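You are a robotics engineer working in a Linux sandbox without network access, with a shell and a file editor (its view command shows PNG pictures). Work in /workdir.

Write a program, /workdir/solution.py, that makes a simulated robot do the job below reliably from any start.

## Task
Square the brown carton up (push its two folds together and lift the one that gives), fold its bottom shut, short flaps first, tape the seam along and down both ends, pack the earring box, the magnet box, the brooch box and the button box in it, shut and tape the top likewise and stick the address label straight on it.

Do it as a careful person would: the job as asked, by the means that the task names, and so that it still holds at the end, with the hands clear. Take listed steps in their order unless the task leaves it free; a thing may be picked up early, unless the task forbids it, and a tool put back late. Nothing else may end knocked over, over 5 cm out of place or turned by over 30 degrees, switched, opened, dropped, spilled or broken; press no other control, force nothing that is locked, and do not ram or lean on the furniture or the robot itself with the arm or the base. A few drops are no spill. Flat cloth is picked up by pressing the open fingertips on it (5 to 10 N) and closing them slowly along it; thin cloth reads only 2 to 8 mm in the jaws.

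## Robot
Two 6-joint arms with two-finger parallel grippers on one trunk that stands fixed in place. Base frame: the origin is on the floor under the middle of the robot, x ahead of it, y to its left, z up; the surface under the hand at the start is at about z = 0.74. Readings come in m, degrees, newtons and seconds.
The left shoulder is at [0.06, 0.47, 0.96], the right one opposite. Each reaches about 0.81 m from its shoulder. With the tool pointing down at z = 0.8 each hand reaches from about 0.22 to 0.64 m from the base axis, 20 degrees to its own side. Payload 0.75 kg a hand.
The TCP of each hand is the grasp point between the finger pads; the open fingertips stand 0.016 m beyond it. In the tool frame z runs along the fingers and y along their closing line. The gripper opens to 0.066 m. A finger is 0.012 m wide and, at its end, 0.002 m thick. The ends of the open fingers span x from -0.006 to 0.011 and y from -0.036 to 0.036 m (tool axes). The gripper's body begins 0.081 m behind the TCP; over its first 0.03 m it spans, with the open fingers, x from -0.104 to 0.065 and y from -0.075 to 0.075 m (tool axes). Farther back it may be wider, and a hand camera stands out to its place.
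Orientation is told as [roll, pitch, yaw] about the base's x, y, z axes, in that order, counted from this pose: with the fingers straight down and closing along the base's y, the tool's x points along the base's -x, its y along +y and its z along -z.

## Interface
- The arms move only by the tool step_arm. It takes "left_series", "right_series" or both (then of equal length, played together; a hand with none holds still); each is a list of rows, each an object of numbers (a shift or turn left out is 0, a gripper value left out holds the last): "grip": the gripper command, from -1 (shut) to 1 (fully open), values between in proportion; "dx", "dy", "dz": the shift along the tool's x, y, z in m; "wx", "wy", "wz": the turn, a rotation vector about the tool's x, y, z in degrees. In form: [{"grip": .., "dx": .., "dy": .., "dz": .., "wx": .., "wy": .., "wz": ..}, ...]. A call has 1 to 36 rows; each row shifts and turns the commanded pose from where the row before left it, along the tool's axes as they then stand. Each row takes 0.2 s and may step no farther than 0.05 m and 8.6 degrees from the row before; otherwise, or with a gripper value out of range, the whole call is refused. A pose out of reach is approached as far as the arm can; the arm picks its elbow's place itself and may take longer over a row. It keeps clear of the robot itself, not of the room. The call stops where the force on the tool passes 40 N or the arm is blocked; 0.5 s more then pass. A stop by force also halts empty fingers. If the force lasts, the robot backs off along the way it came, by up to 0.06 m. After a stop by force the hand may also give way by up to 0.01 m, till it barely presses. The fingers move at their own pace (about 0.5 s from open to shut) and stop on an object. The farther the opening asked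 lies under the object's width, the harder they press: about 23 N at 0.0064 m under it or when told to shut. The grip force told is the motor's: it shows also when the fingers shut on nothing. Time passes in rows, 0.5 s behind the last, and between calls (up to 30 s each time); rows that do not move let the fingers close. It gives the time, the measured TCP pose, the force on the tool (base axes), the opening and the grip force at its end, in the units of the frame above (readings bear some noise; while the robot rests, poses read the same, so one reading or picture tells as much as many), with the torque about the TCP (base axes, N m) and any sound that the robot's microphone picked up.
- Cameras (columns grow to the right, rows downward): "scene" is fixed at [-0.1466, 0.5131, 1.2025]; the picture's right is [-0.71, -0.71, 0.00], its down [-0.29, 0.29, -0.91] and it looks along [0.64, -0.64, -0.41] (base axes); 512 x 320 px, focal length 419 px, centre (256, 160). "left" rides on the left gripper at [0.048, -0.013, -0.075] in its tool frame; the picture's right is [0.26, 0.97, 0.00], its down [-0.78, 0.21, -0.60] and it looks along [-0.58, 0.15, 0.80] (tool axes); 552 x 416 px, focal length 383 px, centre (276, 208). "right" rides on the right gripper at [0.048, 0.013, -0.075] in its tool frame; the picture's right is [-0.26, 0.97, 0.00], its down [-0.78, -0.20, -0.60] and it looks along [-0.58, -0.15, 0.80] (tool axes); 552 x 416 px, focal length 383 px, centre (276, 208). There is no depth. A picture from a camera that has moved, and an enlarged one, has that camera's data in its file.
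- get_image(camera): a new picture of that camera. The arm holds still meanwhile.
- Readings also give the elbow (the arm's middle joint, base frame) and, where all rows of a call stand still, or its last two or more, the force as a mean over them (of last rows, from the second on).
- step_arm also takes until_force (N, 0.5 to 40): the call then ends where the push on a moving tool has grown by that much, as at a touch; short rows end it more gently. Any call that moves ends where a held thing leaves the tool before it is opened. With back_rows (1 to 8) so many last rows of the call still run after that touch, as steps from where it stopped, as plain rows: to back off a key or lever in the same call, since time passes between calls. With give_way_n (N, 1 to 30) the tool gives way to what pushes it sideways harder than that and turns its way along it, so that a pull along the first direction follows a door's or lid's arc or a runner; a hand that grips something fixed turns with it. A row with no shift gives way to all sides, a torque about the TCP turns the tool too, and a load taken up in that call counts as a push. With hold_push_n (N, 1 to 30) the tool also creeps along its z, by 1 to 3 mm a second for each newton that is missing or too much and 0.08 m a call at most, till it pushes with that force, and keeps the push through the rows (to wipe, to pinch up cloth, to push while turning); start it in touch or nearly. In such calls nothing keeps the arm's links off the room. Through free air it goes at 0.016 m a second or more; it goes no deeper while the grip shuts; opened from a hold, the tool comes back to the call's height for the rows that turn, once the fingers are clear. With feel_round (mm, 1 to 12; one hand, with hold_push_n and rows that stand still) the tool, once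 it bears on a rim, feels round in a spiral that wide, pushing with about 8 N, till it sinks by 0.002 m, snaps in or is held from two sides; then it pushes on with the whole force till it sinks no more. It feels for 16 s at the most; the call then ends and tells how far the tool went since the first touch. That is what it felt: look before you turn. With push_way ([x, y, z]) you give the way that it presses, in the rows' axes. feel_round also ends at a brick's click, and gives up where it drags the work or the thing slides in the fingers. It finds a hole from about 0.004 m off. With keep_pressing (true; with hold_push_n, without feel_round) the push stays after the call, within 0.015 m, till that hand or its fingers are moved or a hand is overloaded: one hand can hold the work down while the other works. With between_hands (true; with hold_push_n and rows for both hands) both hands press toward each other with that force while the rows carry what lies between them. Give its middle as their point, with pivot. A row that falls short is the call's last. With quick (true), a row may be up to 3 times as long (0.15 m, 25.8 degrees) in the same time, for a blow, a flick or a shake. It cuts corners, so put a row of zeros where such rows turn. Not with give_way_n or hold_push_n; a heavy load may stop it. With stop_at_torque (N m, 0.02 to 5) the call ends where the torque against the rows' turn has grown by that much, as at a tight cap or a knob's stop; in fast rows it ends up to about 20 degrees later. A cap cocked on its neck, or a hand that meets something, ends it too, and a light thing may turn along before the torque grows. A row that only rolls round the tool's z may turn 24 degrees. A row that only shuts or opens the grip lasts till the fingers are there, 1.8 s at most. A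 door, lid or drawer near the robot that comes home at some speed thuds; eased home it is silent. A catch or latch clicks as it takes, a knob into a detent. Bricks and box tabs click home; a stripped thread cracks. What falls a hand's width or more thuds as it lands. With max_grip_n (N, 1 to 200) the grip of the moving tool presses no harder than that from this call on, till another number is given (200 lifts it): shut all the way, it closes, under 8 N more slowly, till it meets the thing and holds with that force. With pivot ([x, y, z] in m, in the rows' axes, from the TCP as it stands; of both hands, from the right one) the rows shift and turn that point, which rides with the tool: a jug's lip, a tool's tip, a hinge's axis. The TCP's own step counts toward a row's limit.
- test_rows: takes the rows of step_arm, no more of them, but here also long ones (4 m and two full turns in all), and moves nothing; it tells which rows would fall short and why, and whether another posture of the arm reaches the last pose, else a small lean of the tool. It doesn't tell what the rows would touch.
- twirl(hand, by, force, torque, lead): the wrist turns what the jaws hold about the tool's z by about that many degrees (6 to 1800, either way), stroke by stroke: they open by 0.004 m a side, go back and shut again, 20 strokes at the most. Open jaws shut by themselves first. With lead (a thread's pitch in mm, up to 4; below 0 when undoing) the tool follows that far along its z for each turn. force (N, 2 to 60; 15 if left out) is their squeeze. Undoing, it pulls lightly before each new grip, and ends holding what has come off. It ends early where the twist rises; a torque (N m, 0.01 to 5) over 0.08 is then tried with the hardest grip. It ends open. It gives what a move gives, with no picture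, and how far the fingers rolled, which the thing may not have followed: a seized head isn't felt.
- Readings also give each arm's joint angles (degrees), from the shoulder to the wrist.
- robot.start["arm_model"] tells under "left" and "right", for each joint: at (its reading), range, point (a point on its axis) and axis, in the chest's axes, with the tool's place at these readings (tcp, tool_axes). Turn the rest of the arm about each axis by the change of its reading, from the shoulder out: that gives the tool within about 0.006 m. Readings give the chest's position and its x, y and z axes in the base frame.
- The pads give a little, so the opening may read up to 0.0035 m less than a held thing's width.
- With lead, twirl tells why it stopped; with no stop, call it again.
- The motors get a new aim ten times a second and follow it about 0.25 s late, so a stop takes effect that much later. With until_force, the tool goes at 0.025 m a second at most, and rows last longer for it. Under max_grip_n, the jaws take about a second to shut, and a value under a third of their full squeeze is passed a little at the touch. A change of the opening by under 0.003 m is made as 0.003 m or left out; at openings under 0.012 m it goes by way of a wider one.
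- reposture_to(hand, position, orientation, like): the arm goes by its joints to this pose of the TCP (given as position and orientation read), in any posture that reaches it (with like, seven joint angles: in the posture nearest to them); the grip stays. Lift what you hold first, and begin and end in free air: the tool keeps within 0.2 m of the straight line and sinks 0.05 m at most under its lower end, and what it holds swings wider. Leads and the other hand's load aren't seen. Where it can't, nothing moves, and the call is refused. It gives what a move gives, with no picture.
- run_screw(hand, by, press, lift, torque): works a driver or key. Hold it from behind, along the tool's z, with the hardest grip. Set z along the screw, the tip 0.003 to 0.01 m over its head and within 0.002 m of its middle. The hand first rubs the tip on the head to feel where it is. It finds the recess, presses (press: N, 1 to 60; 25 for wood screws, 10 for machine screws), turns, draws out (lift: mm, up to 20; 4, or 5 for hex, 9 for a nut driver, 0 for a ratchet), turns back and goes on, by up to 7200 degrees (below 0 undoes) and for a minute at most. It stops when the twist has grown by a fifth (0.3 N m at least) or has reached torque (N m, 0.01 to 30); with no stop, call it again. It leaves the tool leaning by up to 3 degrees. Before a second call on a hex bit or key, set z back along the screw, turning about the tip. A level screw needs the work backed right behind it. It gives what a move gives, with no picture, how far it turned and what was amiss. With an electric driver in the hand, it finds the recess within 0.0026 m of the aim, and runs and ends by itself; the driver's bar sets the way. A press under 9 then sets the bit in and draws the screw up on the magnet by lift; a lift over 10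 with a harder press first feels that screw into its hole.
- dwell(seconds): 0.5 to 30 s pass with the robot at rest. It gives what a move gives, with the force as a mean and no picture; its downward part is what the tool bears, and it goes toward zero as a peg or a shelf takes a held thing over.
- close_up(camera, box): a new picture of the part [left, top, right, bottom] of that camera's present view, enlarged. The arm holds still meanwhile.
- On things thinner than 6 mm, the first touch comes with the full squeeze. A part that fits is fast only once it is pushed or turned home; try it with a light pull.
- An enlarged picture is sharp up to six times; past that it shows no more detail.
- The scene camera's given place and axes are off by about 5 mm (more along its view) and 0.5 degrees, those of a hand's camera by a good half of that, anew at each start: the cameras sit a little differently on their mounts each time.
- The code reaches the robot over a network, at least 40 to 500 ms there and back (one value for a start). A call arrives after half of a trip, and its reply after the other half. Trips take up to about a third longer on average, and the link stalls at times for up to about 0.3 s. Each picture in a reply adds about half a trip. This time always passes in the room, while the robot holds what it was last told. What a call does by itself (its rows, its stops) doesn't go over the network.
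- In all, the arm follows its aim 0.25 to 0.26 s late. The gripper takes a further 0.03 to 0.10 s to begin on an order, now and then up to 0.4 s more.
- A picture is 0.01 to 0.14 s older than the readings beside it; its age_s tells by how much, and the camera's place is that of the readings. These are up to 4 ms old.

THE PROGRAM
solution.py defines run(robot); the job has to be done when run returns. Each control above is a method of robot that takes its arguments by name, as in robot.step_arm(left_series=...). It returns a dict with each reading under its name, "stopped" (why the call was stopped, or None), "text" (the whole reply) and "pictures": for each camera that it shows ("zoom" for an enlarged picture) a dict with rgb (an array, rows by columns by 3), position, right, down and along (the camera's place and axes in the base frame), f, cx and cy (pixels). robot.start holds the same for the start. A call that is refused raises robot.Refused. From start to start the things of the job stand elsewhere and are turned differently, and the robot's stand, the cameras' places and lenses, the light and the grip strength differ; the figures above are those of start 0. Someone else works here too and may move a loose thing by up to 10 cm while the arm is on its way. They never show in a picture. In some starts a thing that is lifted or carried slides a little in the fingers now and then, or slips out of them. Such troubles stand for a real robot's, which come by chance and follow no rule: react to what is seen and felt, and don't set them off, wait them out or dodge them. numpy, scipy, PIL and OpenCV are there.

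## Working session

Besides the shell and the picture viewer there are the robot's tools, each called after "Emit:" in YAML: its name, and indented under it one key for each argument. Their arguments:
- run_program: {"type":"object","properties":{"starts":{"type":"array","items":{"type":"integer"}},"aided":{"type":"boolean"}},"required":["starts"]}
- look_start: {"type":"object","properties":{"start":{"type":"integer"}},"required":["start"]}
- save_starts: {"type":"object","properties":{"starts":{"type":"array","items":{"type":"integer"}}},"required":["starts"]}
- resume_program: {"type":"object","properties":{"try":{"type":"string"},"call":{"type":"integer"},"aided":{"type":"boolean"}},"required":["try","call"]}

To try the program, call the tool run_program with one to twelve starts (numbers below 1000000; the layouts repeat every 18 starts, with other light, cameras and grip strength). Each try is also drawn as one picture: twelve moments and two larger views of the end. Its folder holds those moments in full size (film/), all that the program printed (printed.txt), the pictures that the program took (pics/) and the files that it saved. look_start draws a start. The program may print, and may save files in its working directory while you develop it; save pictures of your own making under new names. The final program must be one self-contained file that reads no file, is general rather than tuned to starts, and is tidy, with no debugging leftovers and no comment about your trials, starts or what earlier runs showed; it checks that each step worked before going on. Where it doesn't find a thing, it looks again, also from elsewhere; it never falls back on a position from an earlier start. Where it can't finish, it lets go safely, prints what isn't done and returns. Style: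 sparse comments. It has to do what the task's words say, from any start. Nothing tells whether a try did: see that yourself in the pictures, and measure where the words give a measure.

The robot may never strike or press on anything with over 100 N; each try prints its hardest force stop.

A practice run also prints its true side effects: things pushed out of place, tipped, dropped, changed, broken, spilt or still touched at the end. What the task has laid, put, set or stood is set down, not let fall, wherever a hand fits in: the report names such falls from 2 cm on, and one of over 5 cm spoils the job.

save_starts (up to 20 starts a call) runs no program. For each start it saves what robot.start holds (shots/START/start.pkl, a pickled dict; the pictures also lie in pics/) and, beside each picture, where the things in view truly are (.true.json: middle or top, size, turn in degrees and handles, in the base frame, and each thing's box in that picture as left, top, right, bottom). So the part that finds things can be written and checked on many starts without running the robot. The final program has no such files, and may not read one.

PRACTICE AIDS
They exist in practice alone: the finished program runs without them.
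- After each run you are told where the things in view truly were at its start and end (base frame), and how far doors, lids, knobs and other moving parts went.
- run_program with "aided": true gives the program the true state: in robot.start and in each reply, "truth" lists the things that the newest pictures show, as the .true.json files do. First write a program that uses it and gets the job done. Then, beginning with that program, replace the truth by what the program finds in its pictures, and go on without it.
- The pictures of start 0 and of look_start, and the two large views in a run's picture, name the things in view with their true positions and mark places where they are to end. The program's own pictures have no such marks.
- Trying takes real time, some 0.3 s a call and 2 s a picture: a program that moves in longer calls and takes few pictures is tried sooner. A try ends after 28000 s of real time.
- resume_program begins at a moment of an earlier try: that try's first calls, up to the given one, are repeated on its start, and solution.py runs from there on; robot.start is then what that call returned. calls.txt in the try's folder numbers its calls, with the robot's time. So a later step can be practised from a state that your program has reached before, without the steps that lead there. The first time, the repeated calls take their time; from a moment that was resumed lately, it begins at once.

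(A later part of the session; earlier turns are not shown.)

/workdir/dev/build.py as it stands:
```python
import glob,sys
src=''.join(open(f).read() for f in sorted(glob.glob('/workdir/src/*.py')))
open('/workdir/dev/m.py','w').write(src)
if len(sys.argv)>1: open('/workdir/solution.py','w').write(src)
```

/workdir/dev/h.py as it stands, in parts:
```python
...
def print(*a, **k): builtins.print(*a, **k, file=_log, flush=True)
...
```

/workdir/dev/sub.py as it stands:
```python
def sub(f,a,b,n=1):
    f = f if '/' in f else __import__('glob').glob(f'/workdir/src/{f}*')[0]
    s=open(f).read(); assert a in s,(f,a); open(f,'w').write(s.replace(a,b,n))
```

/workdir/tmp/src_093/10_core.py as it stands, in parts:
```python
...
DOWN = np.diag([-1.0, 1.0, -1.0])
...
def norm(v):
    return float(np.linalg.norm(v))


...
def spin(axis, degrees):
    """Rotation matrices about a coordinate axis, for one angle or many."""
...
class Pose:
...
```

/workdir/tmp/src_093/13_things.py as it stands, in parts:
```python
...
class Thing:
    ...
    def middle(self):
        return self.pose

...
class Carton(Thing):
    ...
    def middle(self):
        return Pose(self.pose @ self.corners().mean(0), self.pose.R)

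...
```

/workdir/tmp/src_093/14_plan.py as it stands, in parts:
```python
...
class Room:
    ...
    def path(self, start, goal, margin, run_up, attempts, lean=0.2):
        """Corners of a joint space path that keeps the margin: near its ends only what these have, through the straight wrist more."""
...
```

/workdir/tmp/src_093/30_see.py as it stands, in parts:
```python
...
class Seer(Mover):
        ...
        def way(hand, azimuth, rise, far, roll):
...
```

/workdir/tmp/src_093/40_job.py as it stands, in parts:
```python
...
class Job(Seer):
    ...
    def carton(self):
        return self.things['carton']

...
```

View /workdir/tmp/m.png

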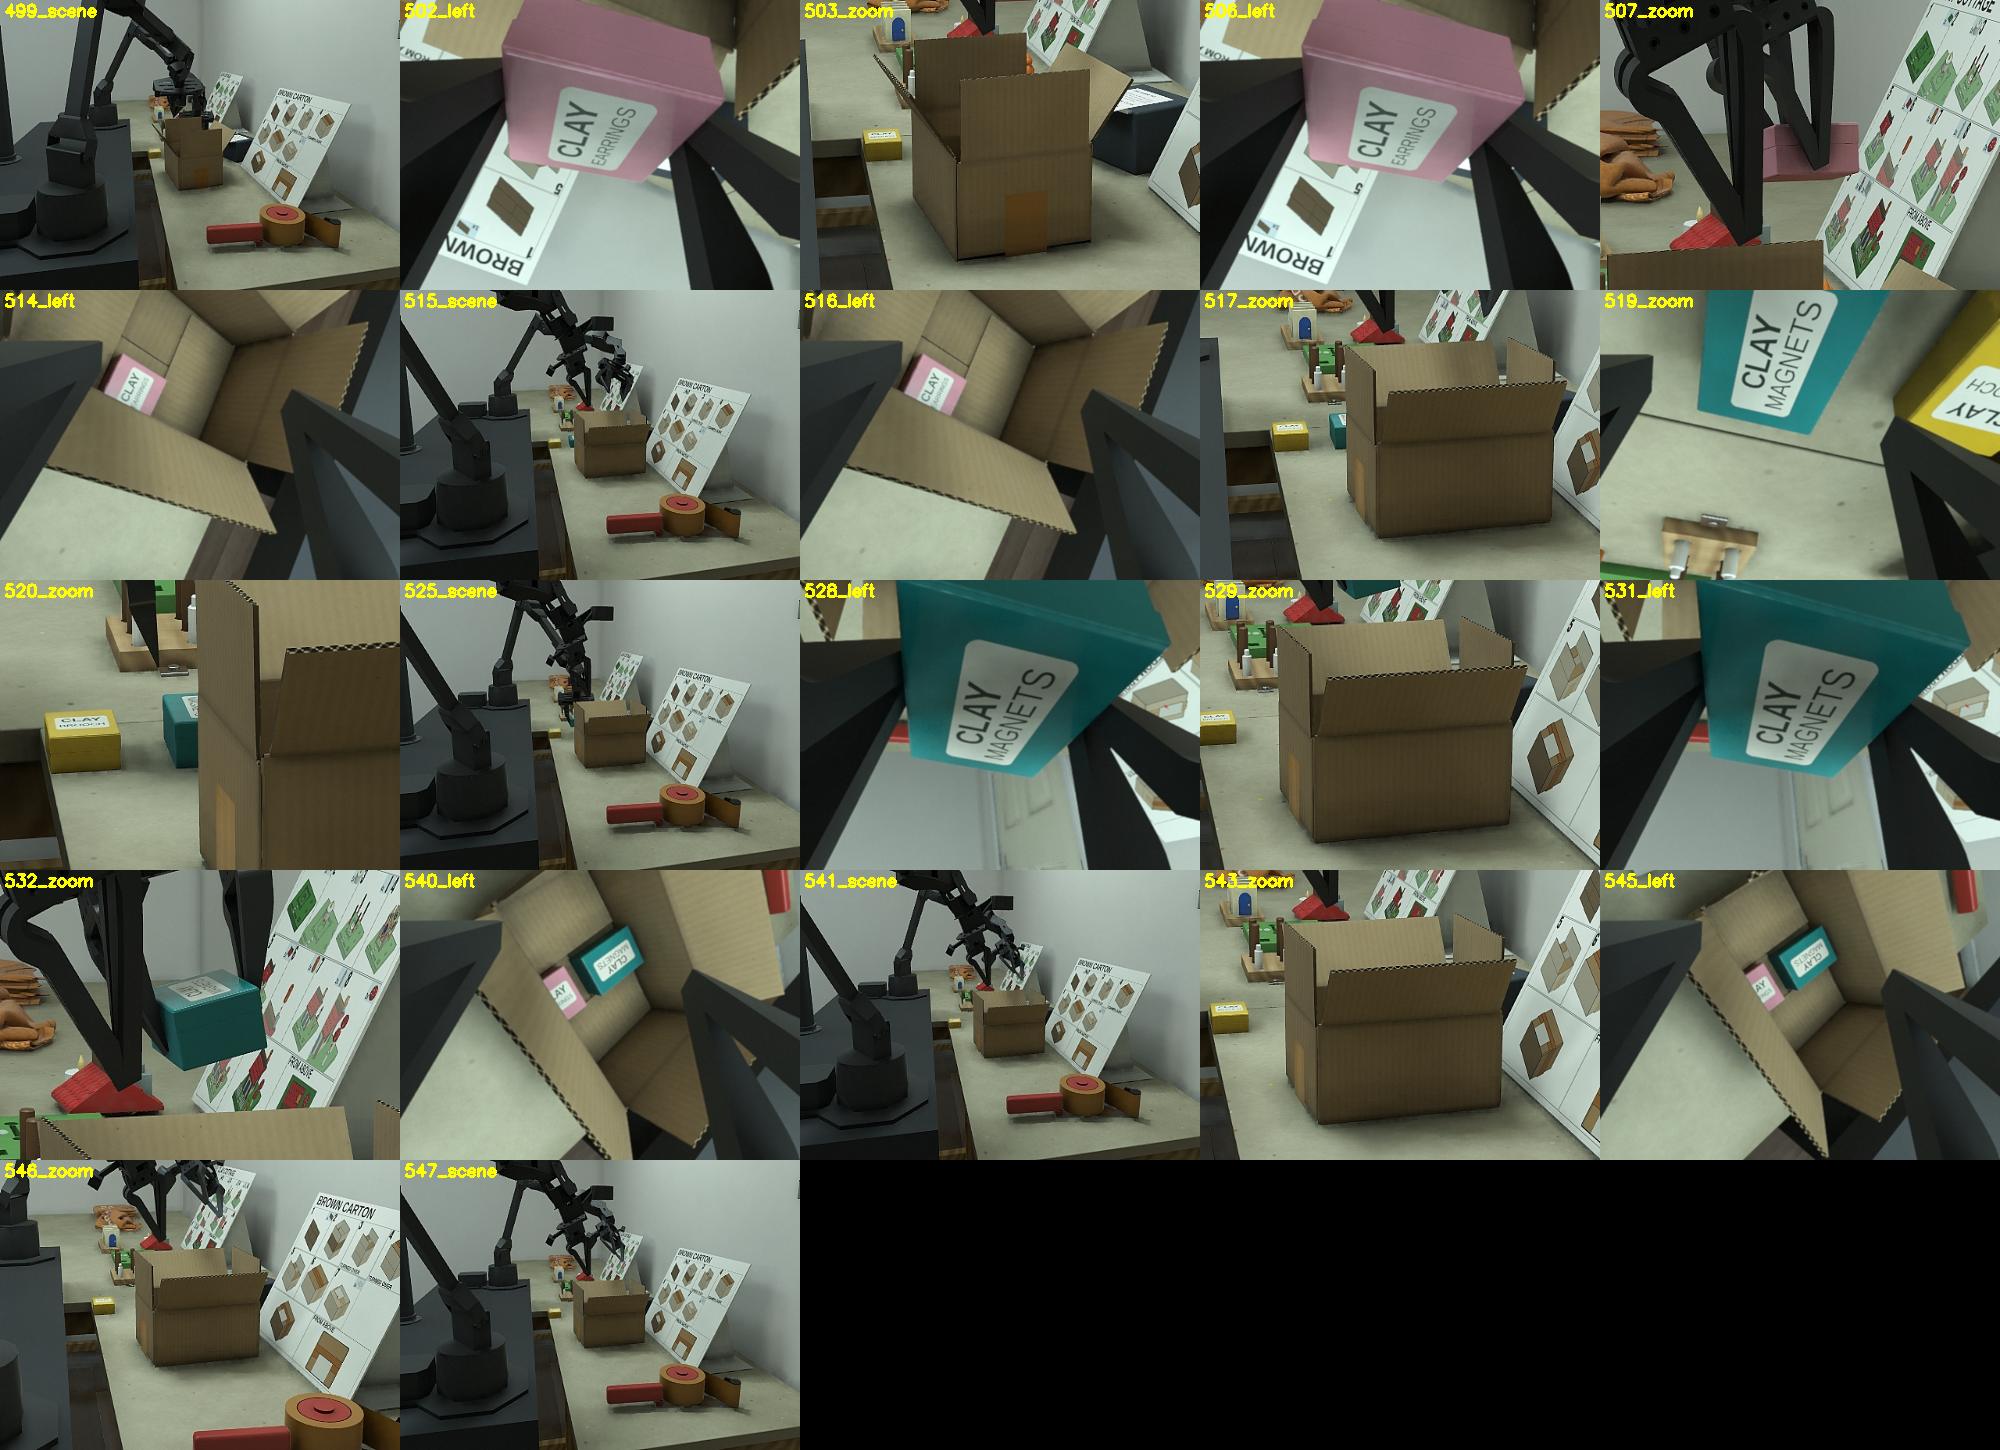

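```bash
cd /workdir; python3 - <<'E'
import glob,cv2,numpy as np,os
fs=sorted(glob.glob('runs/094_start85/pics/*.png'))
print(len(fs))
L=open('runs/094_start85/calls.txt').read().split('\n')
print(sum('dwell' in l for l in L),[l for l in L if 'dwell' in l])
fs=[f for f in fs if 440<=int(os.path.basename(f)[:3])<=700 and 'scene' in f]
ims=[]
for f in fs:
    im=cv2.resize(cv2.imread(f)[40:260,130:420],(330,250)); cv2.putText(im,os.path.basename(f)[:-4],(4,16),0,0.55,(0,255,255),2); ims.append(im)
while len(ims)%6: ims.append(ims[0]*0)
cv2.imwrite('tmp/m.png',np.vstack([np.hstack(ims[i:i+6]) for i in range(0,len(ims),6)]))
E
grep -n "def contains" -A32 src/30_see.py; grep -n "def enter" -A45 src/14_plan.py
```

```text
304
7 ['115 255.5 s dwell', '154 356.9 s dwell', '170 394.2 s dwell', '492 1079.1 s dwell', '616 1366.8 s dwell', '633 1404.2 s dwell', '651 1438.5 s dwell']
150:    def contains(self, name):
151-        """Whether the colour of that box shows inside the open carton."""
152-        carton = self.things['carton']
153-        inside = Thing(carton.lid - 0.06 * Z, [((-0.1, -0.07, 0), (0.1, 0.07, 0))])
154-        inside.face, spots, walls = Z, inside.blocks()[0].points(0.005), Solid(carton.blocks())
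155-        views, cameras = [], HANDS
156-        for attempt in range(3):
157-            for view in self.glance(inside, 0.02, cameras):
158-                shown = spots[view.shows(spots) & (walls.depth(view.pose.p, spots - view.pose.p) > 1)]
159-                if len(shown) and (view.tint(name, view.project(shown)) > 0.6).sum() > 15:
160-                    return True
161-                views.append(view)
162-            cameras = attempt < 2 and self.look_at(inside, views)
163-        return False
164-
165-    def check_grip(self, name):
166-        """Notes how a held thing has slid in the fingers, if that shows without moving."""
167-        fit = self.best_fit(name, [self.known(name)], self.glance(self.known(name), 0.02, [self.holder(name).name, 'scene']), self.HELD)
168-        if fit.agreement > 0.6:
169-            self.hold(self.holder(name).name, name, fit.thing)
170-
171-    def find_gun(self):
172-        """A gun that has fallen may lie well off, on any side, and on the carton too."""
173-        gun, views = self.things['gun'], []
174-        for attempt in range(6):
175-            centre = gun.pose.toward(self.gun_home, (0.3, 0.6, 0)[attempt % 3]).p
176-            area = Thing(flat(*centre[:2], 0), [((-0.22, -0.22, 0), (0.22, 0.22, 0.05))])
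177-            views += self.glance(area, 0.1, self.look_at(area, views) + ['scene'] * (attempt % 3 == 0))
178-            shapes = gun.tumbles() + [shape.on(self.things['carton'].lid.p[2]) for shape in gun.tumbles()[:3]]
179-            guesses = [place for shape in shapes for place in likely_places(shape, views, centre, 0.3, np.arange(0, 360, 10), 2)]
180-            fit = self.best_fit('gun', guesses, views, self.LOOSE)
181-            if fit.agreement > 0.5:
182-                views += self.glance(fit.thing, 0.1, self.look_at(fit.thing, views))
162:    def enter(self, way, options, what, gap=None, touch=(), instead=None, beside=(), enough=0.85):
163-        """Goes to the first poses of the best option and gives its choices; the other arm makes room unless it works beside."""
164-        chosen = self.choose(way, options, gap, touch, instead, beside, enough)
165-        if chosen is None:
166-            raise Trouble(f'no way to {what}')
167-        choices, tracks = chosen
168-        for hand, other in (HANDS, HANDS[::-1]):
169-            if other in tracks and not len(beside):
170-                needed = tracks[other][:1] if hand in tracks else tracks[other]
171-                centres, radii = self.arms[other].body(needed)
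172-                if between((centres, radii), self.arms[hand].body(self.arms[hand].q)).min() < 0.04:
173-                    self.withdraw(hand)
174-        for hand, qs in tracks.items():
175-            self.travel(hand, qs[0], each(gap, hand))
176-        return choices
177-
178-    def home(self, hand):
179-        arm = self.arms[hand]
180-        return min(arm.postures(Pose((0.3, 0.36 * arm.side, 1.02), rpy(0, -25, 0))), key=lambda q: norm(q - arm.q))
181-
182-    def withdraw(self, hand):
183-        self.travel(hand, self.home(hand))
```

View /workdir/tmp/m.png

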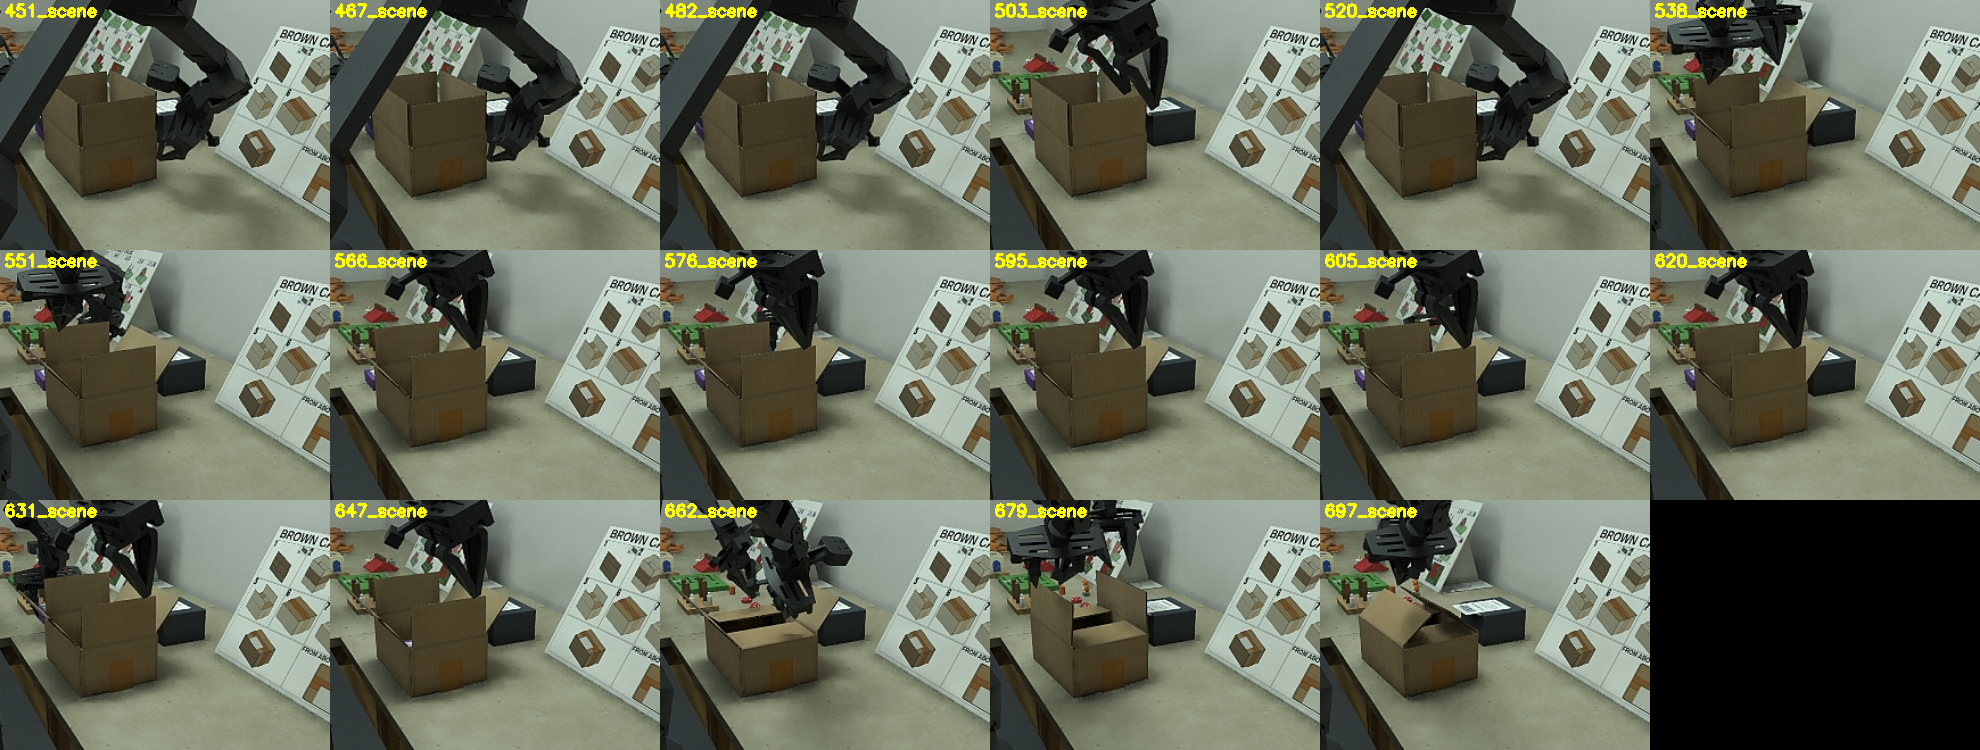

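```bash
cd /workdir; cat > solution.py <<'E'
def run(robot):
    s = robot.start
    print({k: s[k] for k in s if k.startswith('left') or k in ('stopped', 'clock')}); print(s['text'][:900])
    r = robot.get_image(camera='scene')
    print([t for t in r['truth'] if t['name'] in ('brown carton', 'brown carton inside', 'earring box')])
    robot.close_up(camera='scene', box=[170, 60, 390, 240])
    robot.get_image(camera='left')
E
```

```text
(no output)
```

Emit:
resume_program:
  try: "094_start83"
  call: 472
  aided: true

```text
start 83: the program ran to its end; ended at 949 s after 3 calls; force stops 0; side effects: order left bottom is still touched; order left top is still touched; picture: runs/095_start83/film.png
truly, at the start (base frame, m): brown carton middle [0.409, -0.05, 0.742], turned -80.0 degrees; earring box middle [0.338, 0.158, 0.753], turned -170.0 degrees; brown carton inside top [0.368, -0.058, 0.818], turned -80.0 degrees; magnet box middle [0.457, 0.178, 0.755], turned 155.0 degrees; brooch box middle [0.365, 0.278, 0.752], turned -105.0 degrees; button box middle [0.512, 0.394, 0.754], turned -104.0 degrees; address label middle [0.595, 0.212, 0.815], turned -69.0 degrees; brown carton left bottom flap middle [0.322, -0.036, 0.748], turned to 0.0 degrees (shut 90.0, open 0.0); brown carton front bottom flap middle [0.324, -0.066, 0.742], turned to 0.0 degrees (shut 90.0, open 0.0); brown carton left wall middle [0.404, -0.021, 0.748], turned to 2.0 degrees (shut 90.0, open 0.0); brown carton left top flap middle [0.485, -0.006, 0.748], turned to 0.0 degrees (shut 90.0, open 0.0); brown carton back bottom flap middle [0.351, -0.213, 0.751], turned to 0.0 degrees (shut 90.0, open 0.0); brown carton back wall middle [0.436, -0.198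, 0.751], turned to 178.0 degrees (shut 90.0, open 0.0); brown carton front top flap middle [0.494, -0.035, 0.742], turned to 0.0 degrees (shut 90.0, open 0.0); brown carton right bottom flap middle [0.361, -0.242, 0.744], turned to -0.0 degrees (shut 90.0, open 0.0); brown carton right wall middle [0.442, -0.228, 0.744], turned to 2.0 degrees (shut 90.0, open 0.0)
truly, at the end (base frame, m): brown carton middle [0.455, 0.057, 0.952], turned -80.0 degrees; earring box middle [0.423, 0.05, 0.919], turned -170.0 degrees; magnet box middle [0.364, 0.312, 0.755], turned -90.0 degrees; brooch box middle [0.276, 0.311, 0.752], turned 0.0 degrees; button box middle [0.512, 0.394, 0.754], turned -104.0 degrees; address label middle [0.595, 0.212, 0.815], turned -69.0 degrees; brown carton front bottom flap middle [0.418, 0.047, 0.904], turned to 90.2 degrees (shut 90.0, open 0.0); brown carton front top flap middle [0.477, 0.068, 1.03], turned to -39.5 degrees (shut 90.0, open 0.0); brown carton left bottom flap middle [0.368, 0.115, 0.925], turned to 128.8 degrees (shut 90.0, open 0.0); brown carton left wall middle [0.361, 0.146, 0.942], turned to 87.5 degrees (shut 90.0, open 0.0); brown carton back bottom flap middle [0.343, 0.028, 0.904], turned to 90.2 degrees (shut 90.0, open 0.0); brown carton left top flap middle [0.359, 0.153, 1.025], turned to -0.6 degrees (shut 90.0, open 0.0); brown carton right bottom flap middle [0.391, -0.03, 0.913], turned to 89.9 degrees (shut 90.0, open 0.0); brown carton back wall middle [0.304, 0.025, 0.951], turned to 92.5 degrees (shut 90.0, open 0.0); brown carton right wall middle [0.397, -0.064, 0.961], turned to 87.5 degrees (shut 90.0, open 0.0); brown carton right top flap middle [0.395, -0.057, 1.043], turned to 0.0 degrees (shut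 90.0, open 0.0)
truly, parts that move: brown carton left bottom flap turns from 90 (shut) to 0 (open) degrees: 0 at the start, 0 to 150.5 on the way, 128.8 at the end; brown carton front bottom flap turns from 90 (shut) to 0 (open) degrees: 0 at the start, -0.1 to 90.3 on the way, 90.2 at the end; brown carton left wall turns from 90 (shut) to 0 (open) degrees: 2 at the start, 2 to 135 on the way, 87.5 at the end; brown carton left top flap turns from 90 (shut) to 0 (open) degrees: 0 at the start, -0.6 to 0.3 on the way, -0.6 at the end; brown carton back bottom flap turns from 90 (shut) to 0 (open) degrees: 0 at the start, 0 to 90.3 on the way, 90.2 at the end; brown carton back wall turns from 90 (shut) to 0 (open) degrees: 178 at the start, 45 to 178 on the way, 92.5 at the end; brown carton front top flap turns from 90 (shut) to 0 (open) degrees: 0 at the start, -71.5 to 3.9 on the way, -39.5 at the end; brown carton right bottom flap turns from 90 (shut) to 0 (open) degrees: -0 at the start, -0.5 to 148.7 on the way, 89.9 at the end
{'stopped': None, 'clock': 947.9, 'left_position': [0.4143, 0.0723, 0.9737], 'left_orientation': [-12.6, -19.6, 8.9], 'left_force': [-0.7, 0.0, -7.9], 'left_torque': [-0.22, -0.27, -0.05], 'left_finger_gap': 0.0606, 'left_finger_force': 0.6, 'left_joint angles': [52.2, 22.0, 0.0, 79.2, -12.3, 58.6, 63.4], 'left_elbow': [0.163, 0.338, 1.2159], "left joints allow a turn about the tool's z of": [230.0, -110.0]}
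clock: 947.9
left_position: [0.4143, 0.0723, 0.9737]
left_orientation: [-12.6, -19.6, 8.9]
left_force: [-0.7, 0.0, -7.9]
left_torque: [-0.22, -0.27, -0.05]
left_finger_gap: 0.0606
left_finger_force: 0.6
left_joint angles: [52.2, 22.0, 0.0, 79.2, -12.3, 58.6, 63.4]
left_elbow: [0.163, 0.338, 1.2159]
right_position: [0.3032, -0.355, 1.0165]
right_orientation: [0.4, -26.5, -0.4]
right_force: [2.2, 1.7, -0.8]
right_torque: [0.04, -0.03, 0.0]
right_finger_gap: 0.0
right_finger_force: 17.1
right_joint angles: [36.6, -31.0, 0.0, 131.1, -17.8, 59.3, 43.2]
right_elbow: [-0.0228, -0.5319, 1.248]
left joints allow a turn about the tool's z of: [230.0, -110.0]
chest position: [0.0002, 0.0, 0.96]
chest axes: [[1.0, 0.0, 0.0], [0.0, 1.0, 0.0], [0.0, 0.0, 1.0]]
[{'name': 'brown carton', 'centre': [0.455, 0.057, 0.951], 'size': [0.21, 0.096, 0.004], 'yaw': -80.0, 'tilt': 90, 'foot_top_z': [0.894, 1.008]}]
```

```bash
cd /workdir; cp solution.py tmp/stub_look.py; cp tmp/sol_093.py solution.py; d=$(ls -d runs/* | tail -1); echo $d; ls $d/pics | tail; cat $d/printed.txt | cut -c1-1500
```

```text
runs/095_start83
524_scene.json
524_scene.png
525_zoom.json
525_zoom.png
526_left.json
526_left.png
{'stopped': None, 'clock': 947.9, 'left_position': [0.4143, 0.0723, 0.9737], 'left_orientation': [-12.6, -19.6, 8.9], 'left_force': [-0.7, 0.0, -7.9], 'left_torque': [-0.22, -0.27, -0.05], 'left_finger_gap': 0.0606, 'left_finger_force': 0.6, 'left_joint angles': [52.2, 22.0, 0.0, 79.2, -12.3, 58.6, 63.4], 'left_elbow': [0.163, 0.338, 1.2159], "left joints allow a turn about the tool's z of": [230.0, -110.0]}
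clock: 947.9
left_position: [0.4143, 0.0723, 0.9737]
left_orientation: [-12.6, -19.6, 8.9]
left_force: [-0.7, 0.0, -7.9]
left_torque: [-0.22, -0.27, -0.05]
left_finger_gap: 0.0606
left_finger_force: 0.6
left_joint angles: [52.2, 22.0, 0.0, 79.2, -12.3, 58.6, 63.4]
left_elbow: [0.163, 0.338, 1.2159]
right_position: [0.3032, -0.355, 1.0165]
right_orientation: [0.4, -26.5, -0.4]
right_force: [2.2, 1.7, -0.8]
right_torque: [0.04, -0.03, 0.0]
right_finger_gap: 0.0
right_finger_force: 17.1
right_joint angles: [36.6, -31.0, 0.0, 131.1, -17.8, 59.3, 43.2]
right_elbow: [-0.0228, -0.5319, 1.248]
left joints allow a turn about the tool's z of: [230.0, -110.0]
chest position: [0.0002, 0.0, 0.96]
chest axes: [[1.0, 0.0, 0.0], [0.0, 1.0, 0.0], [0.0, 0.0, 1.0]]
[{'name': 'brown carton', 'centre': [0.455, 0.057, 0.951], 'size': [0.21, 0.096, 0.004], 'yaw': -80.0, 'tilt': 90, 'foot_top_z': [0.894, 1.008]}]
```

```bash
cd /workdir; grep -n "class Carton" -A75 src/13_things.py | head -120; grep -n "BOXES" src/1*.py | head; grep -n "def unmoved" -A22 src/30_see.py; dev/check 094 84 85 86 89 90
```

```text
72:class Carton(Thing):
73-    """The frame has x along the long walls and z toward the bottom; flap angles count inward from straight on."""
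74-    LONG, WIDE, BOARD, FLAP = 0.21, 0.15, 0.0035, 0.076
75-    HINGE = 0.048, 0.044
76-    END, SIDE, LID = LONG / 2 + BOARD, WIDE / 2 + BOARD, HINGE[0] + BOARD
77-
78-    def __init__(self, pose, shear=2.0):
79-        super().__init__(pose, None)
80-        self.angles, self.taped = np.r_[shear, np.zeros(8)], frozenset()
81-
82-    @property
83-    def play(self):
84-        ends = [0.1 if roll in self.taped or self.shear < 8 else 25 if roll == self.roll else 2.5 for roll in (0, -180)]
85-        return np.r_[12 if self.roll == 90 else 2.5, np.repeat(ends, 4)]
86-
87-    @staticmethod
88-    def bent_by(angle):
89-        """Which blocks move with the angle of that index."""
90-        return [3 * ((angle - 1) % 4) + 1 + (angle > 4)] if angle else list(range(3, 12))
91-
92-    @property
93-    def shear(self):
94-        return self.angles[0]
95-
96-    @property
97-    def roll(self):
98-        return int(wrap(90 * round(heading(self.pose.R[2, [2, 1]]) / 90)))
99-
100-    @property
101-    def upper_index(self):
102-        """Where the angles of the upper flaps are kept, long and short by turns."""
103-        return np.arange(4) + (1 if self.pose.R[2, 2] > 0 else 5)
104-
105-    @property
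106-    def upper(self):
107-        return self.angles[self.upper_index]
108-
109-    def long_flap(self, side):
110-        """The angle of the upper long flap on that side of the lid's frame."""
111-        return self.upper[1 + side * int(np.sign(self.pose.R[2, 2]))]
112-
113-    @property
114-    def middle(self):
115-        return Pose(self.pose @ self.corners().mean(0), self.pose.R)
116-
117-    @property
118-    def lid(self):
119-        """Frame on the upper face as it is when shut, x along the seam."""
120-        return Pose(self.middle.p + self.LID * Z, spin(2, self.yaw))
121-
122-    def folded(self, first, angle):
123-        twin = self.at(self.pose)
124-        twin.angles[self.upper_index[first::2]] = angle
125-        return twin
126-
127-    @property
128-    def ground(self):
129-        """Frame on the table under the wall that the carton lies on at first."""
130-        return flat(*self.pose.p[:2], self.yaw)
131-
132-    def laid(self, ground):
133-        return self.at(ground @ self.ground.inv @ self.pose)
134-
135-    def sheared(self, angle):
136-        twin = self.at(self.pose)
137-        twin.angles[0] = angle
138-        return twin
139-
140-    def resting(self, x, y, yaw, roll):
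141-        twin = self.at(Pose(0 * Z, spin(2, yaw) @ spin(0, roll)))
142-        return twin.at(twin.pose + (vec(x, y, 0) - twin.middle.p)).on(TABLE)
143-
144-    def tumbles(self):
145-        return [self.resting(*self.middle.p[:2], self.yaw, self.roll + tip) for tip in (90, -90) if self.shear > 70]
146-
147-    def corners(self):
src/13_things.py:166:BOXES = {'earring box': (0.052, 0.052, 0.026), 'magnet box': (0.075, 0.05, 0.03),
src/13_things.py:191:        self.name, self.size = name, vec(*size or BOXES[name])
src/13_things.py:195:        a, b, c = BOXES[self.name]
121:    def unmoved(self, name):
122-        """Looks without moving, and tells whether the thing is still where it is thought to be."""
123-        thing = self.things[name]
124-        fit = Fit(thing, self.glance(thing, 0.03), self.around(name), np.r_[self.UNMOVED, np.minimum(thing.play, 3)], reach=0.01)
125-        if fit.agreement > 0.5 and np.abs(fit.thing.corner_points() - thing.corner_points()).max() < 0.012:
126-            self.things[name] = fit.thing
127-            return True
128-        return False
129-
130-    def review(self):
131-        """One look over the table; what someone has moved is found anew."""
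132-        view = classify(self.look('scene'), self.tables['scene'])
133-        for name in self.things.keys() & {'carton', 'gun', 'feeder', *BOXES}:
134-            thing = self.things[name]
135-            fit = Fit(thing, [view], self.around(name), np.r_[self.UNMOVED, np.minimum(thing.play, 3)], reach=0.01)
136-            if len(fit.hits) > 9 and fit.hits.mean() < 0.2:
137-                with suppress(Trouble):
138-                    self.follow(name)
139-
140-    def is_home(self, gun_pose):
141-        shift, angle = gun_pose.apart(self.gun_home)
142-        return shift < 0.04 and angle < 24
143-
```

View /workdir/tmp/m.png

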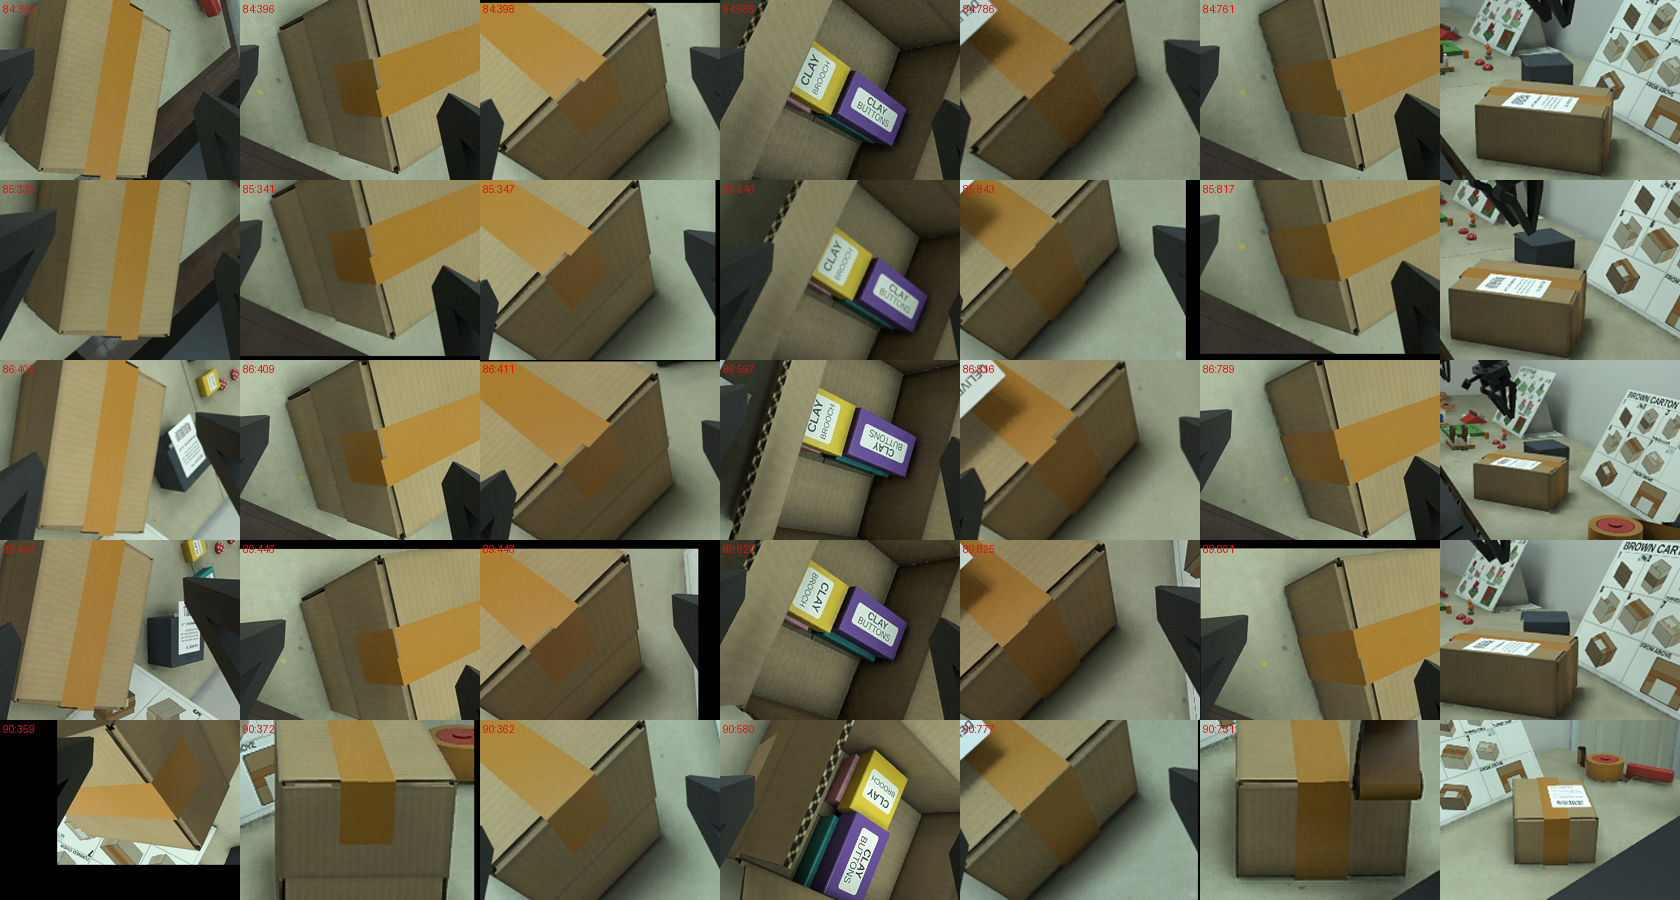

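```bash
cd /workdir; dev/check 094 91 106 94 95 96
```

```text
(no output)
```

View /workdir/tmp/m.png

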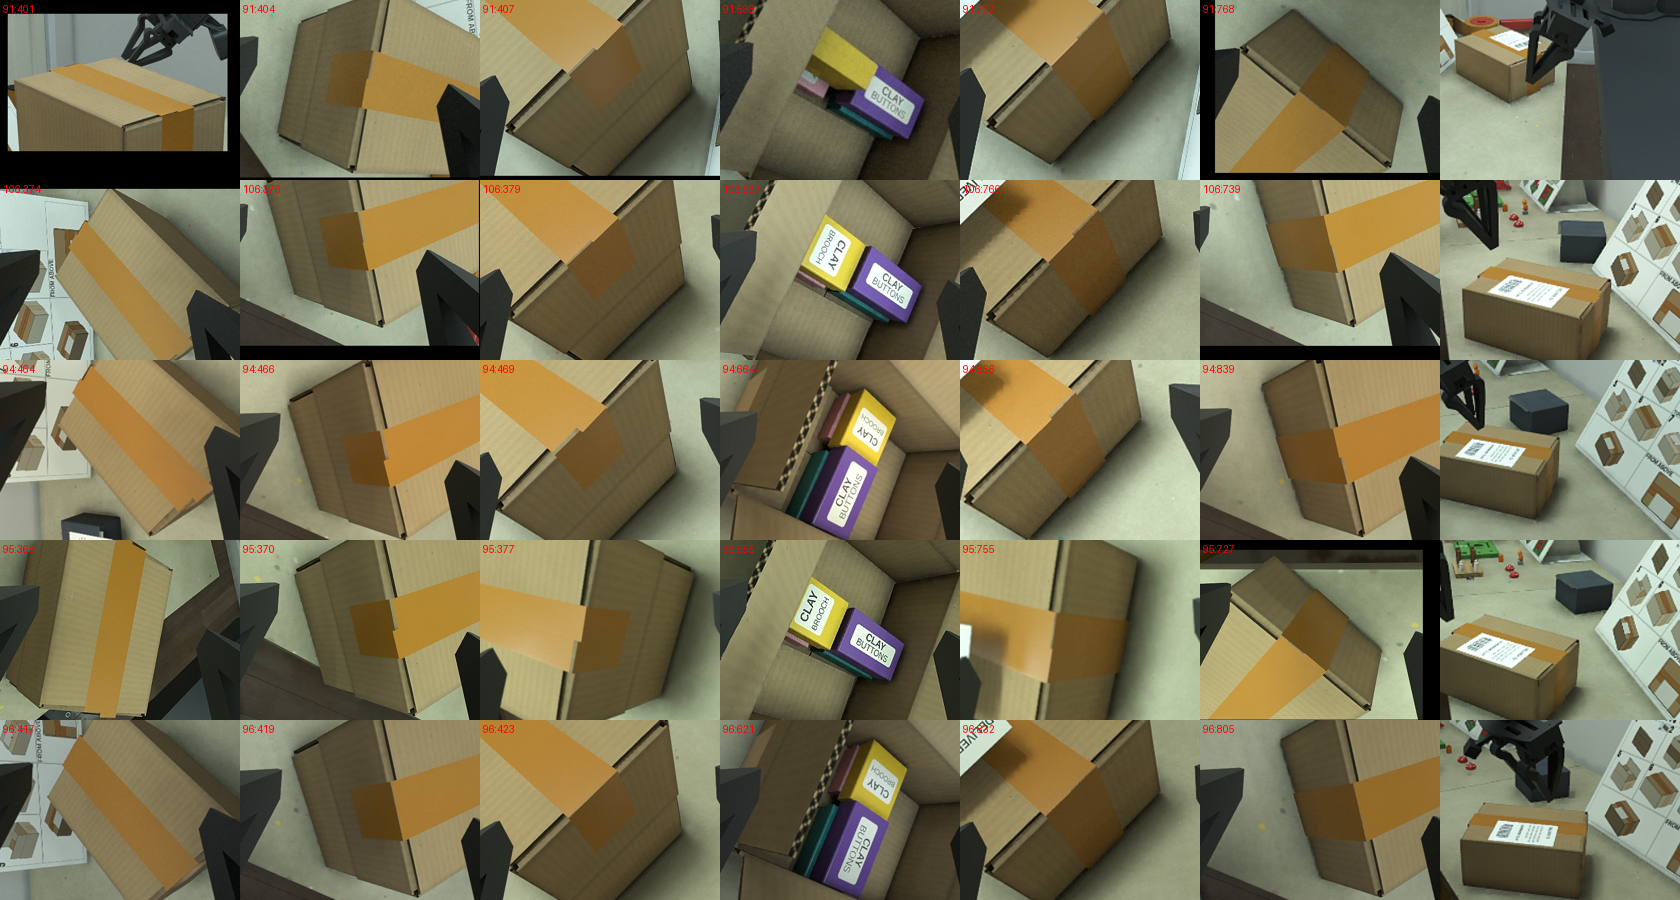

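```bash
cd /workdir; python3 - <<'E'
import sys; sys.path.insert(0,'dev')
from sub import sub
sub('40', """        def way(turned, askew, tilt, sway, off):
            box = get_box()
            pose = (box.pose @ Pose(0 * Z, spin(2, turned)) @ Pose((off, 0, max(box.size[2] - 0.008, 0.022)), spin(2, askew))
                    @ Pose(0 * Z, spin(0, sway) @ spin(1, -tilt) @ DOWN))
""", """        def way(turned, askew, tilt, sway, off, high):
            pose = (get_box().pose @ Pose(0 * Z, spin(2, turned)) @ Pose((off, 0, high), spin(2, askew))
                    @ Pose(0 * Z, spin(0, sway) @ spin(1, -tilt) @ DOWN))
""")
sub('40', """        length = box.size[0]
        ways = product(""", """        \"\"\"A box to be packed is held high, or a fingertip would catch the inner flaps.\"\"\"
        length, high = box.size[0], min(box.size[2], 0.026) if packing else 0.022
        ways = product(""")
sub('40', "0.12 * bool(off), turned, askew, tilt, sway, off)", "0.12 * bool(off), turned, askew, tilt, sway, off, high)")
sub('40', "(0, 0.06 - under), (0, -0.002)", "(0, 0.06 - under), (0, 0.001)")
sub('40', """            carton = self.carton
            if carton.roll == roll and any(norm(carton.middle.p[:2] - (x, y)) < near and abs(carton.yaw - yaw) < 350 * near
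""", """            carton, slack = self.carton, near * max(1, attempt / 2.5)
            if carton.roll == roll and any(norm(carton.middle.p[:2] - (x, y)) < slack and abs(carton.yaw - yaw) < 350 * slack
""")
E
grep -n "box_way\|box_grips\|self.bring(" src/*.py; sed -n 160,200p src/13_things.py; python3 dev/build.py; cat dev/all | head -40
```

```text
src/40_job.py:201:                self.bring(self.carton.roll, places, near=0.03)
src/40_job.py:214:    def box_way(get_box, hand):
src/40_job.py:222:    def box_grips(box, packing=False):
src/40_job.py:232:        return self.choose(self.box_way(lambda: box, hand), self.box_grips(box, packing), 0.066, [box.name, 'table', 'beyond'], instead,
src/40_job.py:236:        way = self.box_way(lambda: self.things[name], hand)
src/40_job.py:238:            grip = self.reach(name, way, self.box_grips(self.things[name], packing), f'pick the {name} up', 0.066, ['table', 'beyond'])
src/45_tape.py:257:            self.bring(roll, self.station())
src/48_label.py:88:            self.bring(-180, self.station(), near=0.03)
src/49_work.py:31:        self.bring(0, self.bench())
src/49_work.py:37:        self.bring(-180, self.bench())
src/49_work.py:47:                    self.bring(-180, self.PACKING, near=0.025 if spread else 0.01)
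            for end, angle in zip((1, -1), self.angles[1 + k::4]):
                blocks.append(Block(wall @ Pose(end * high * Z, spin(0, -end * angle)),
                                    (self.BOARD - half, -self.BOARD, 0), (half - self.BOARD, 0, end * self.FLAP), 'brown'))
        return blocks


BOXES = {'earring box': (0.052, 0.052, 0.026), 'magnet box': (0.075, 0.05, 0.03),
         'brooch box': (0.062, 0.05, 0.024), 'button box': (0.08, 0.045, 0.028)}
GUN = [((-0.153, -0.028, -0.015), (-0.023, -0.0085, 0.015), 'red'), ((0.085, -0.062, -0.029), (0.153, -0.015, 0.029)),
       ((-0.037, -0.037, -0.029), (0.08, 0.022, -0.026))
       ] + [((-0.0164, -0.0015, -0.025), (0.0896, 0.0195, 0.025), 'orange', yaw) for yaw in np.arange(0, 180, 22.5)]
ROLLER, ROLLER_RADIUS = vec(0.14, -0.049, 0), 0.0125
GUN_GRIP = Pose((-0.0525, -0.019, -0.0065), spin(1, -53) @ spin(2, 180) @ DOWN)


class Gun(Thing):
    """The frame has x from the handle to the head, and z up as the gun lies ready."""

    def __init__(self, pose):
        super().__init__(pose, GUN)

    def tumbles(self):
        """Flat, on its back, on either edge, and leaning on something."""
        rests = (0, 0), (180, 5), (-90, 21.5), (90, 6.5), (-55, 12), (-125, 15), (0, 22), (0, -22), (180, 25), (180, -22)
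        return [self.at(Pose(self.pose.p, spin(1, -pitch) @ spin(0, roll))).on(TABLE) for roll, pitch in rests]


class Box(Thing):
    """The frame lies in the face it stands on, x along that face's longer side."""

    def __init__(self, name, pose, size=None):
        self.name, self.size = name, vec(*size or BOXES[name])
        super().__init__(pose, [(self.size * (-0.5, -0.5, 0), self.size * (0.5, 0.5, 1), name)])

    def tumbles(self):
        a, b, c = BOXES[self.name]
        return [Box(self.name, self.pose, size) for size in ((a, b, c), (a, c, b), (b, c, a))]


class Feeder(Thing):
    """The label lies loose on it and juts out toward -y; the angles tell how the label is turned, and shifted in mm."""
#!/usr/bin/env python3
# all [-v] layouts... : dry run of the whole job
import sys, os; os.environ['DRY']='1'; os.environ['OMP_NUM_THREADS']='1'; os.environ['OPENBLAS_NUM_THREADS']='1'; sys.path.insert(0,'/workdir/dev')
from t import *
import io, contextlib, traceback
from multiprocessing import Pool
a=sys.argv[1:]; last_='label'
first_='clear'
if a and a[0][0].isalpha(): last_=a.pop(0)
if a and a[0][0].isalpha(): first_,last_=last_,a.pop(0)
def one(n):
    out=io.StringIO(); t0=time.time()
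    with contextlib.redirect_stdout(out):
        os.environ['LAYOUT']=str(n)+'f'*('FAULT' in os.environ); g=begin(None,f'see_{n}'); names=NAMES
        if first_!='clear':
            ck=f'dry_{names[names.index(first_)-1]}_{n}'
            if not os.path.exists(f'/workdir/ck/{ck}.pkl'): return f'{n}: no checkpoint'
            g=begin(None,ck)
        try:
            if 'FAULT' in os.environ:
                rng=np.random.default_rng(int(os.environ['FAULT'])*100+n); at=sorted(rng.integers(g.n+3,400,size=3).tolist()); play=Rig.play
                def faulty(s,tracks,**k):
                    if at and s.n>=at[0]:
                        at.pop(0); cut=int(rng.integers(1,len(next(iter(tracks.values())))+1)); play(s,{h:t[:cut] for h,t in tracks.items()},**k)
                        for h in tracks:
                            if s.arms[h].load and s.arms[h].load[0] in BOXES and rng.random()<0.3: s.arms[h].gap=0.0; builtins.print('SLIP')
                        raise Trouble('injected')
                    return play(s,tracks,**k)
                Rig.play=faulty
                try: whole(g,first_)
                finally: Rig.play=play
                L=out.getvalue().split('\n'); T=[l[8:70]+' @'+L[i+1][9:].replace(' > move > play','').replace(' > travel','').replace(' > enter','')[:60] for i,l in enumerate(L) if l.startswith('TROUBLE') and 'injected' not in l]
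                end='ok' if 'UNDONE []' in out.getvalue() and not T else ('done' if 'UNDONE []' in out.getvalue() else 'UNDONE')+''.join('\n    '+t for t in T[:3])
            else: steps(g,first_,last_); end='ok'
        except Trouble as e: end=str(e)
        except Exception: end=traceback.format_exc().strip().split('\n')[-1][:120]; builtins.print(traceback.format_exc())
    s=out.getvalue(); open(f'/workdir/tmp/dry_{n}.txt','w').write(s)
    L=s.split('\n'); step=[l for l in L if l.startswith('==')][-1]
    return f'{n}: {step} {end} ({time.time()-t0:.0f}s)'+''.join('\n     '+l[:210] for l in [l for l in L if 'WHY' in l][-int(os.environ.get('W',1)):] if end!='ok')
with Pool(2) as p:
```

```bash
cd /workdir; python3 - <<'E'
import sys; sys.path.insert(0,'dev')
from sub import sub
sub('40', """        def way(turned, askew, tilt, sway, off, high):
            pose = (get_box().pose @ Pose(0 * Z, spin(2, turned)) @ Pose((off, 0, high), spin(2, askew))
""", """        def way(turned, askew, tilt, sway, off, high):
            box = get_box()
            pose = (box.pose @ Pose(0 * Z, spin(2, turned)) @ Pose((off, 0, max(box.size[2] - 0.008, high)), spin(2, askew))
""")
E
python3 dev/build.py; diff tmp/src_093/40_job.py src/40_job.py; timeout 570 dev/all 2>&1 | tail -30
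```

```text
108,109c108,109
<             carton = self.carton
<             if carton.roll == roll and any(norm(carton.middle.p[:2] - (x, y)) < near and abs(carton.yaw - yaw) < 350 * near
---
>             carton, slack = self.carton, near * max(1, attempt / 2.5)
>             if carton.roll == roll and any(norm(carton.middle.p[:2] - (x, y)) < slack and abs(carton.yaw - yaw) < 350 * slack
215c215
<         def way(turned, askew, tilt, sway, off):
---
>         def way(turned, askew, tilt, sway, off, high):
217c217
<             pose = (box.pose @ Pose(0 * Z, spin(2, turned)) @ Pose((off, 0, max(box.size[2] - 0.008, 0.022)), spin(2, askew))
---
>             pose = (box.pose @ Pose(0 * Z, spin(2, turned)) @ Pose((off, 0, max(box.size[2] - 0.008, high)), spin(2, askew))
224c224,225
<         length = box.size[0]
---
>         """A box to be packed is held high, or a fingertip would catch the inner flaps."""
>         length, high = box.size[0], min(box.size[2], 0.026) if packing else 0.022
227c228
<         return [(abs(tilt - 22) / 300 + abs(sway) / 60 + abs(askew) / 60 + 0.12 * bool(off), turned, askew, tilt, sway, off)
---
>         return [(abs(tilt - 22) / 300 + abs(sway) / 60 + abs(askew) / 60 + 0.12 * bool(off), turned, askew, tilt, sway, off, high)
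319c320
<             stops = (0.012, 0.215 - under), (0.012, 0.15 - under), (0.012, 0.1 - under), (0, 0.06 - under), (0, -0.002)
---
>             stops = (0.012, 0.215 - under), (0.012, 0.15 - under), (0.012, 0.1 - under), (0, 0.06 - under), (0, 0.001)
0: == label 370 ok (134s)
1: == label 376 ok (103s)
2: == label 380 ok (105s)
3: == label 385 ok (52s)
4: == label 392 ok (56s)
5: == label 371 ok (68s)
6: == label 373 ok (40s)
7: == label 400 ok (66s)
8: == label 375 ok (60s)
9: == label 400 ok (86s)
10: == label 388 ok (69s)
11: == label 377 ok (62s)
12: == label 388 ok (88s)
13: == label 359 ok (56s)
```

```bash
cd /workdir; pkill -f dev/all; timeout 500 dev/all 14 15 16 17 2>&1 | tail; python3 dev/build.py x; cp solution.py tmp/sol_096.py; rm -rf tmp/src_096; cp -r src tmp/src_096; python3 -c "import ast;ast.parse(open('solution.py').read())"; python3 -m pyflakes solution.py 2>&1 | head; grep -n "open(\|imwrite\|import " solution.py | head -20
```

```text
14: == label 387 ok (76s)
15: == label 358 ok (62s)
16: == label 365 ok (37s)
17: == label 390 ok (67s)
python3.13: No module named pyflakes
2:import copy
3:from contextlib import suppress
4:from functools import cache
5:from itertools import product
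7:import cv2
8:import numpy as np
9:from scipy import ndimage
10:from scipy.spatial.transform import Rotation
```

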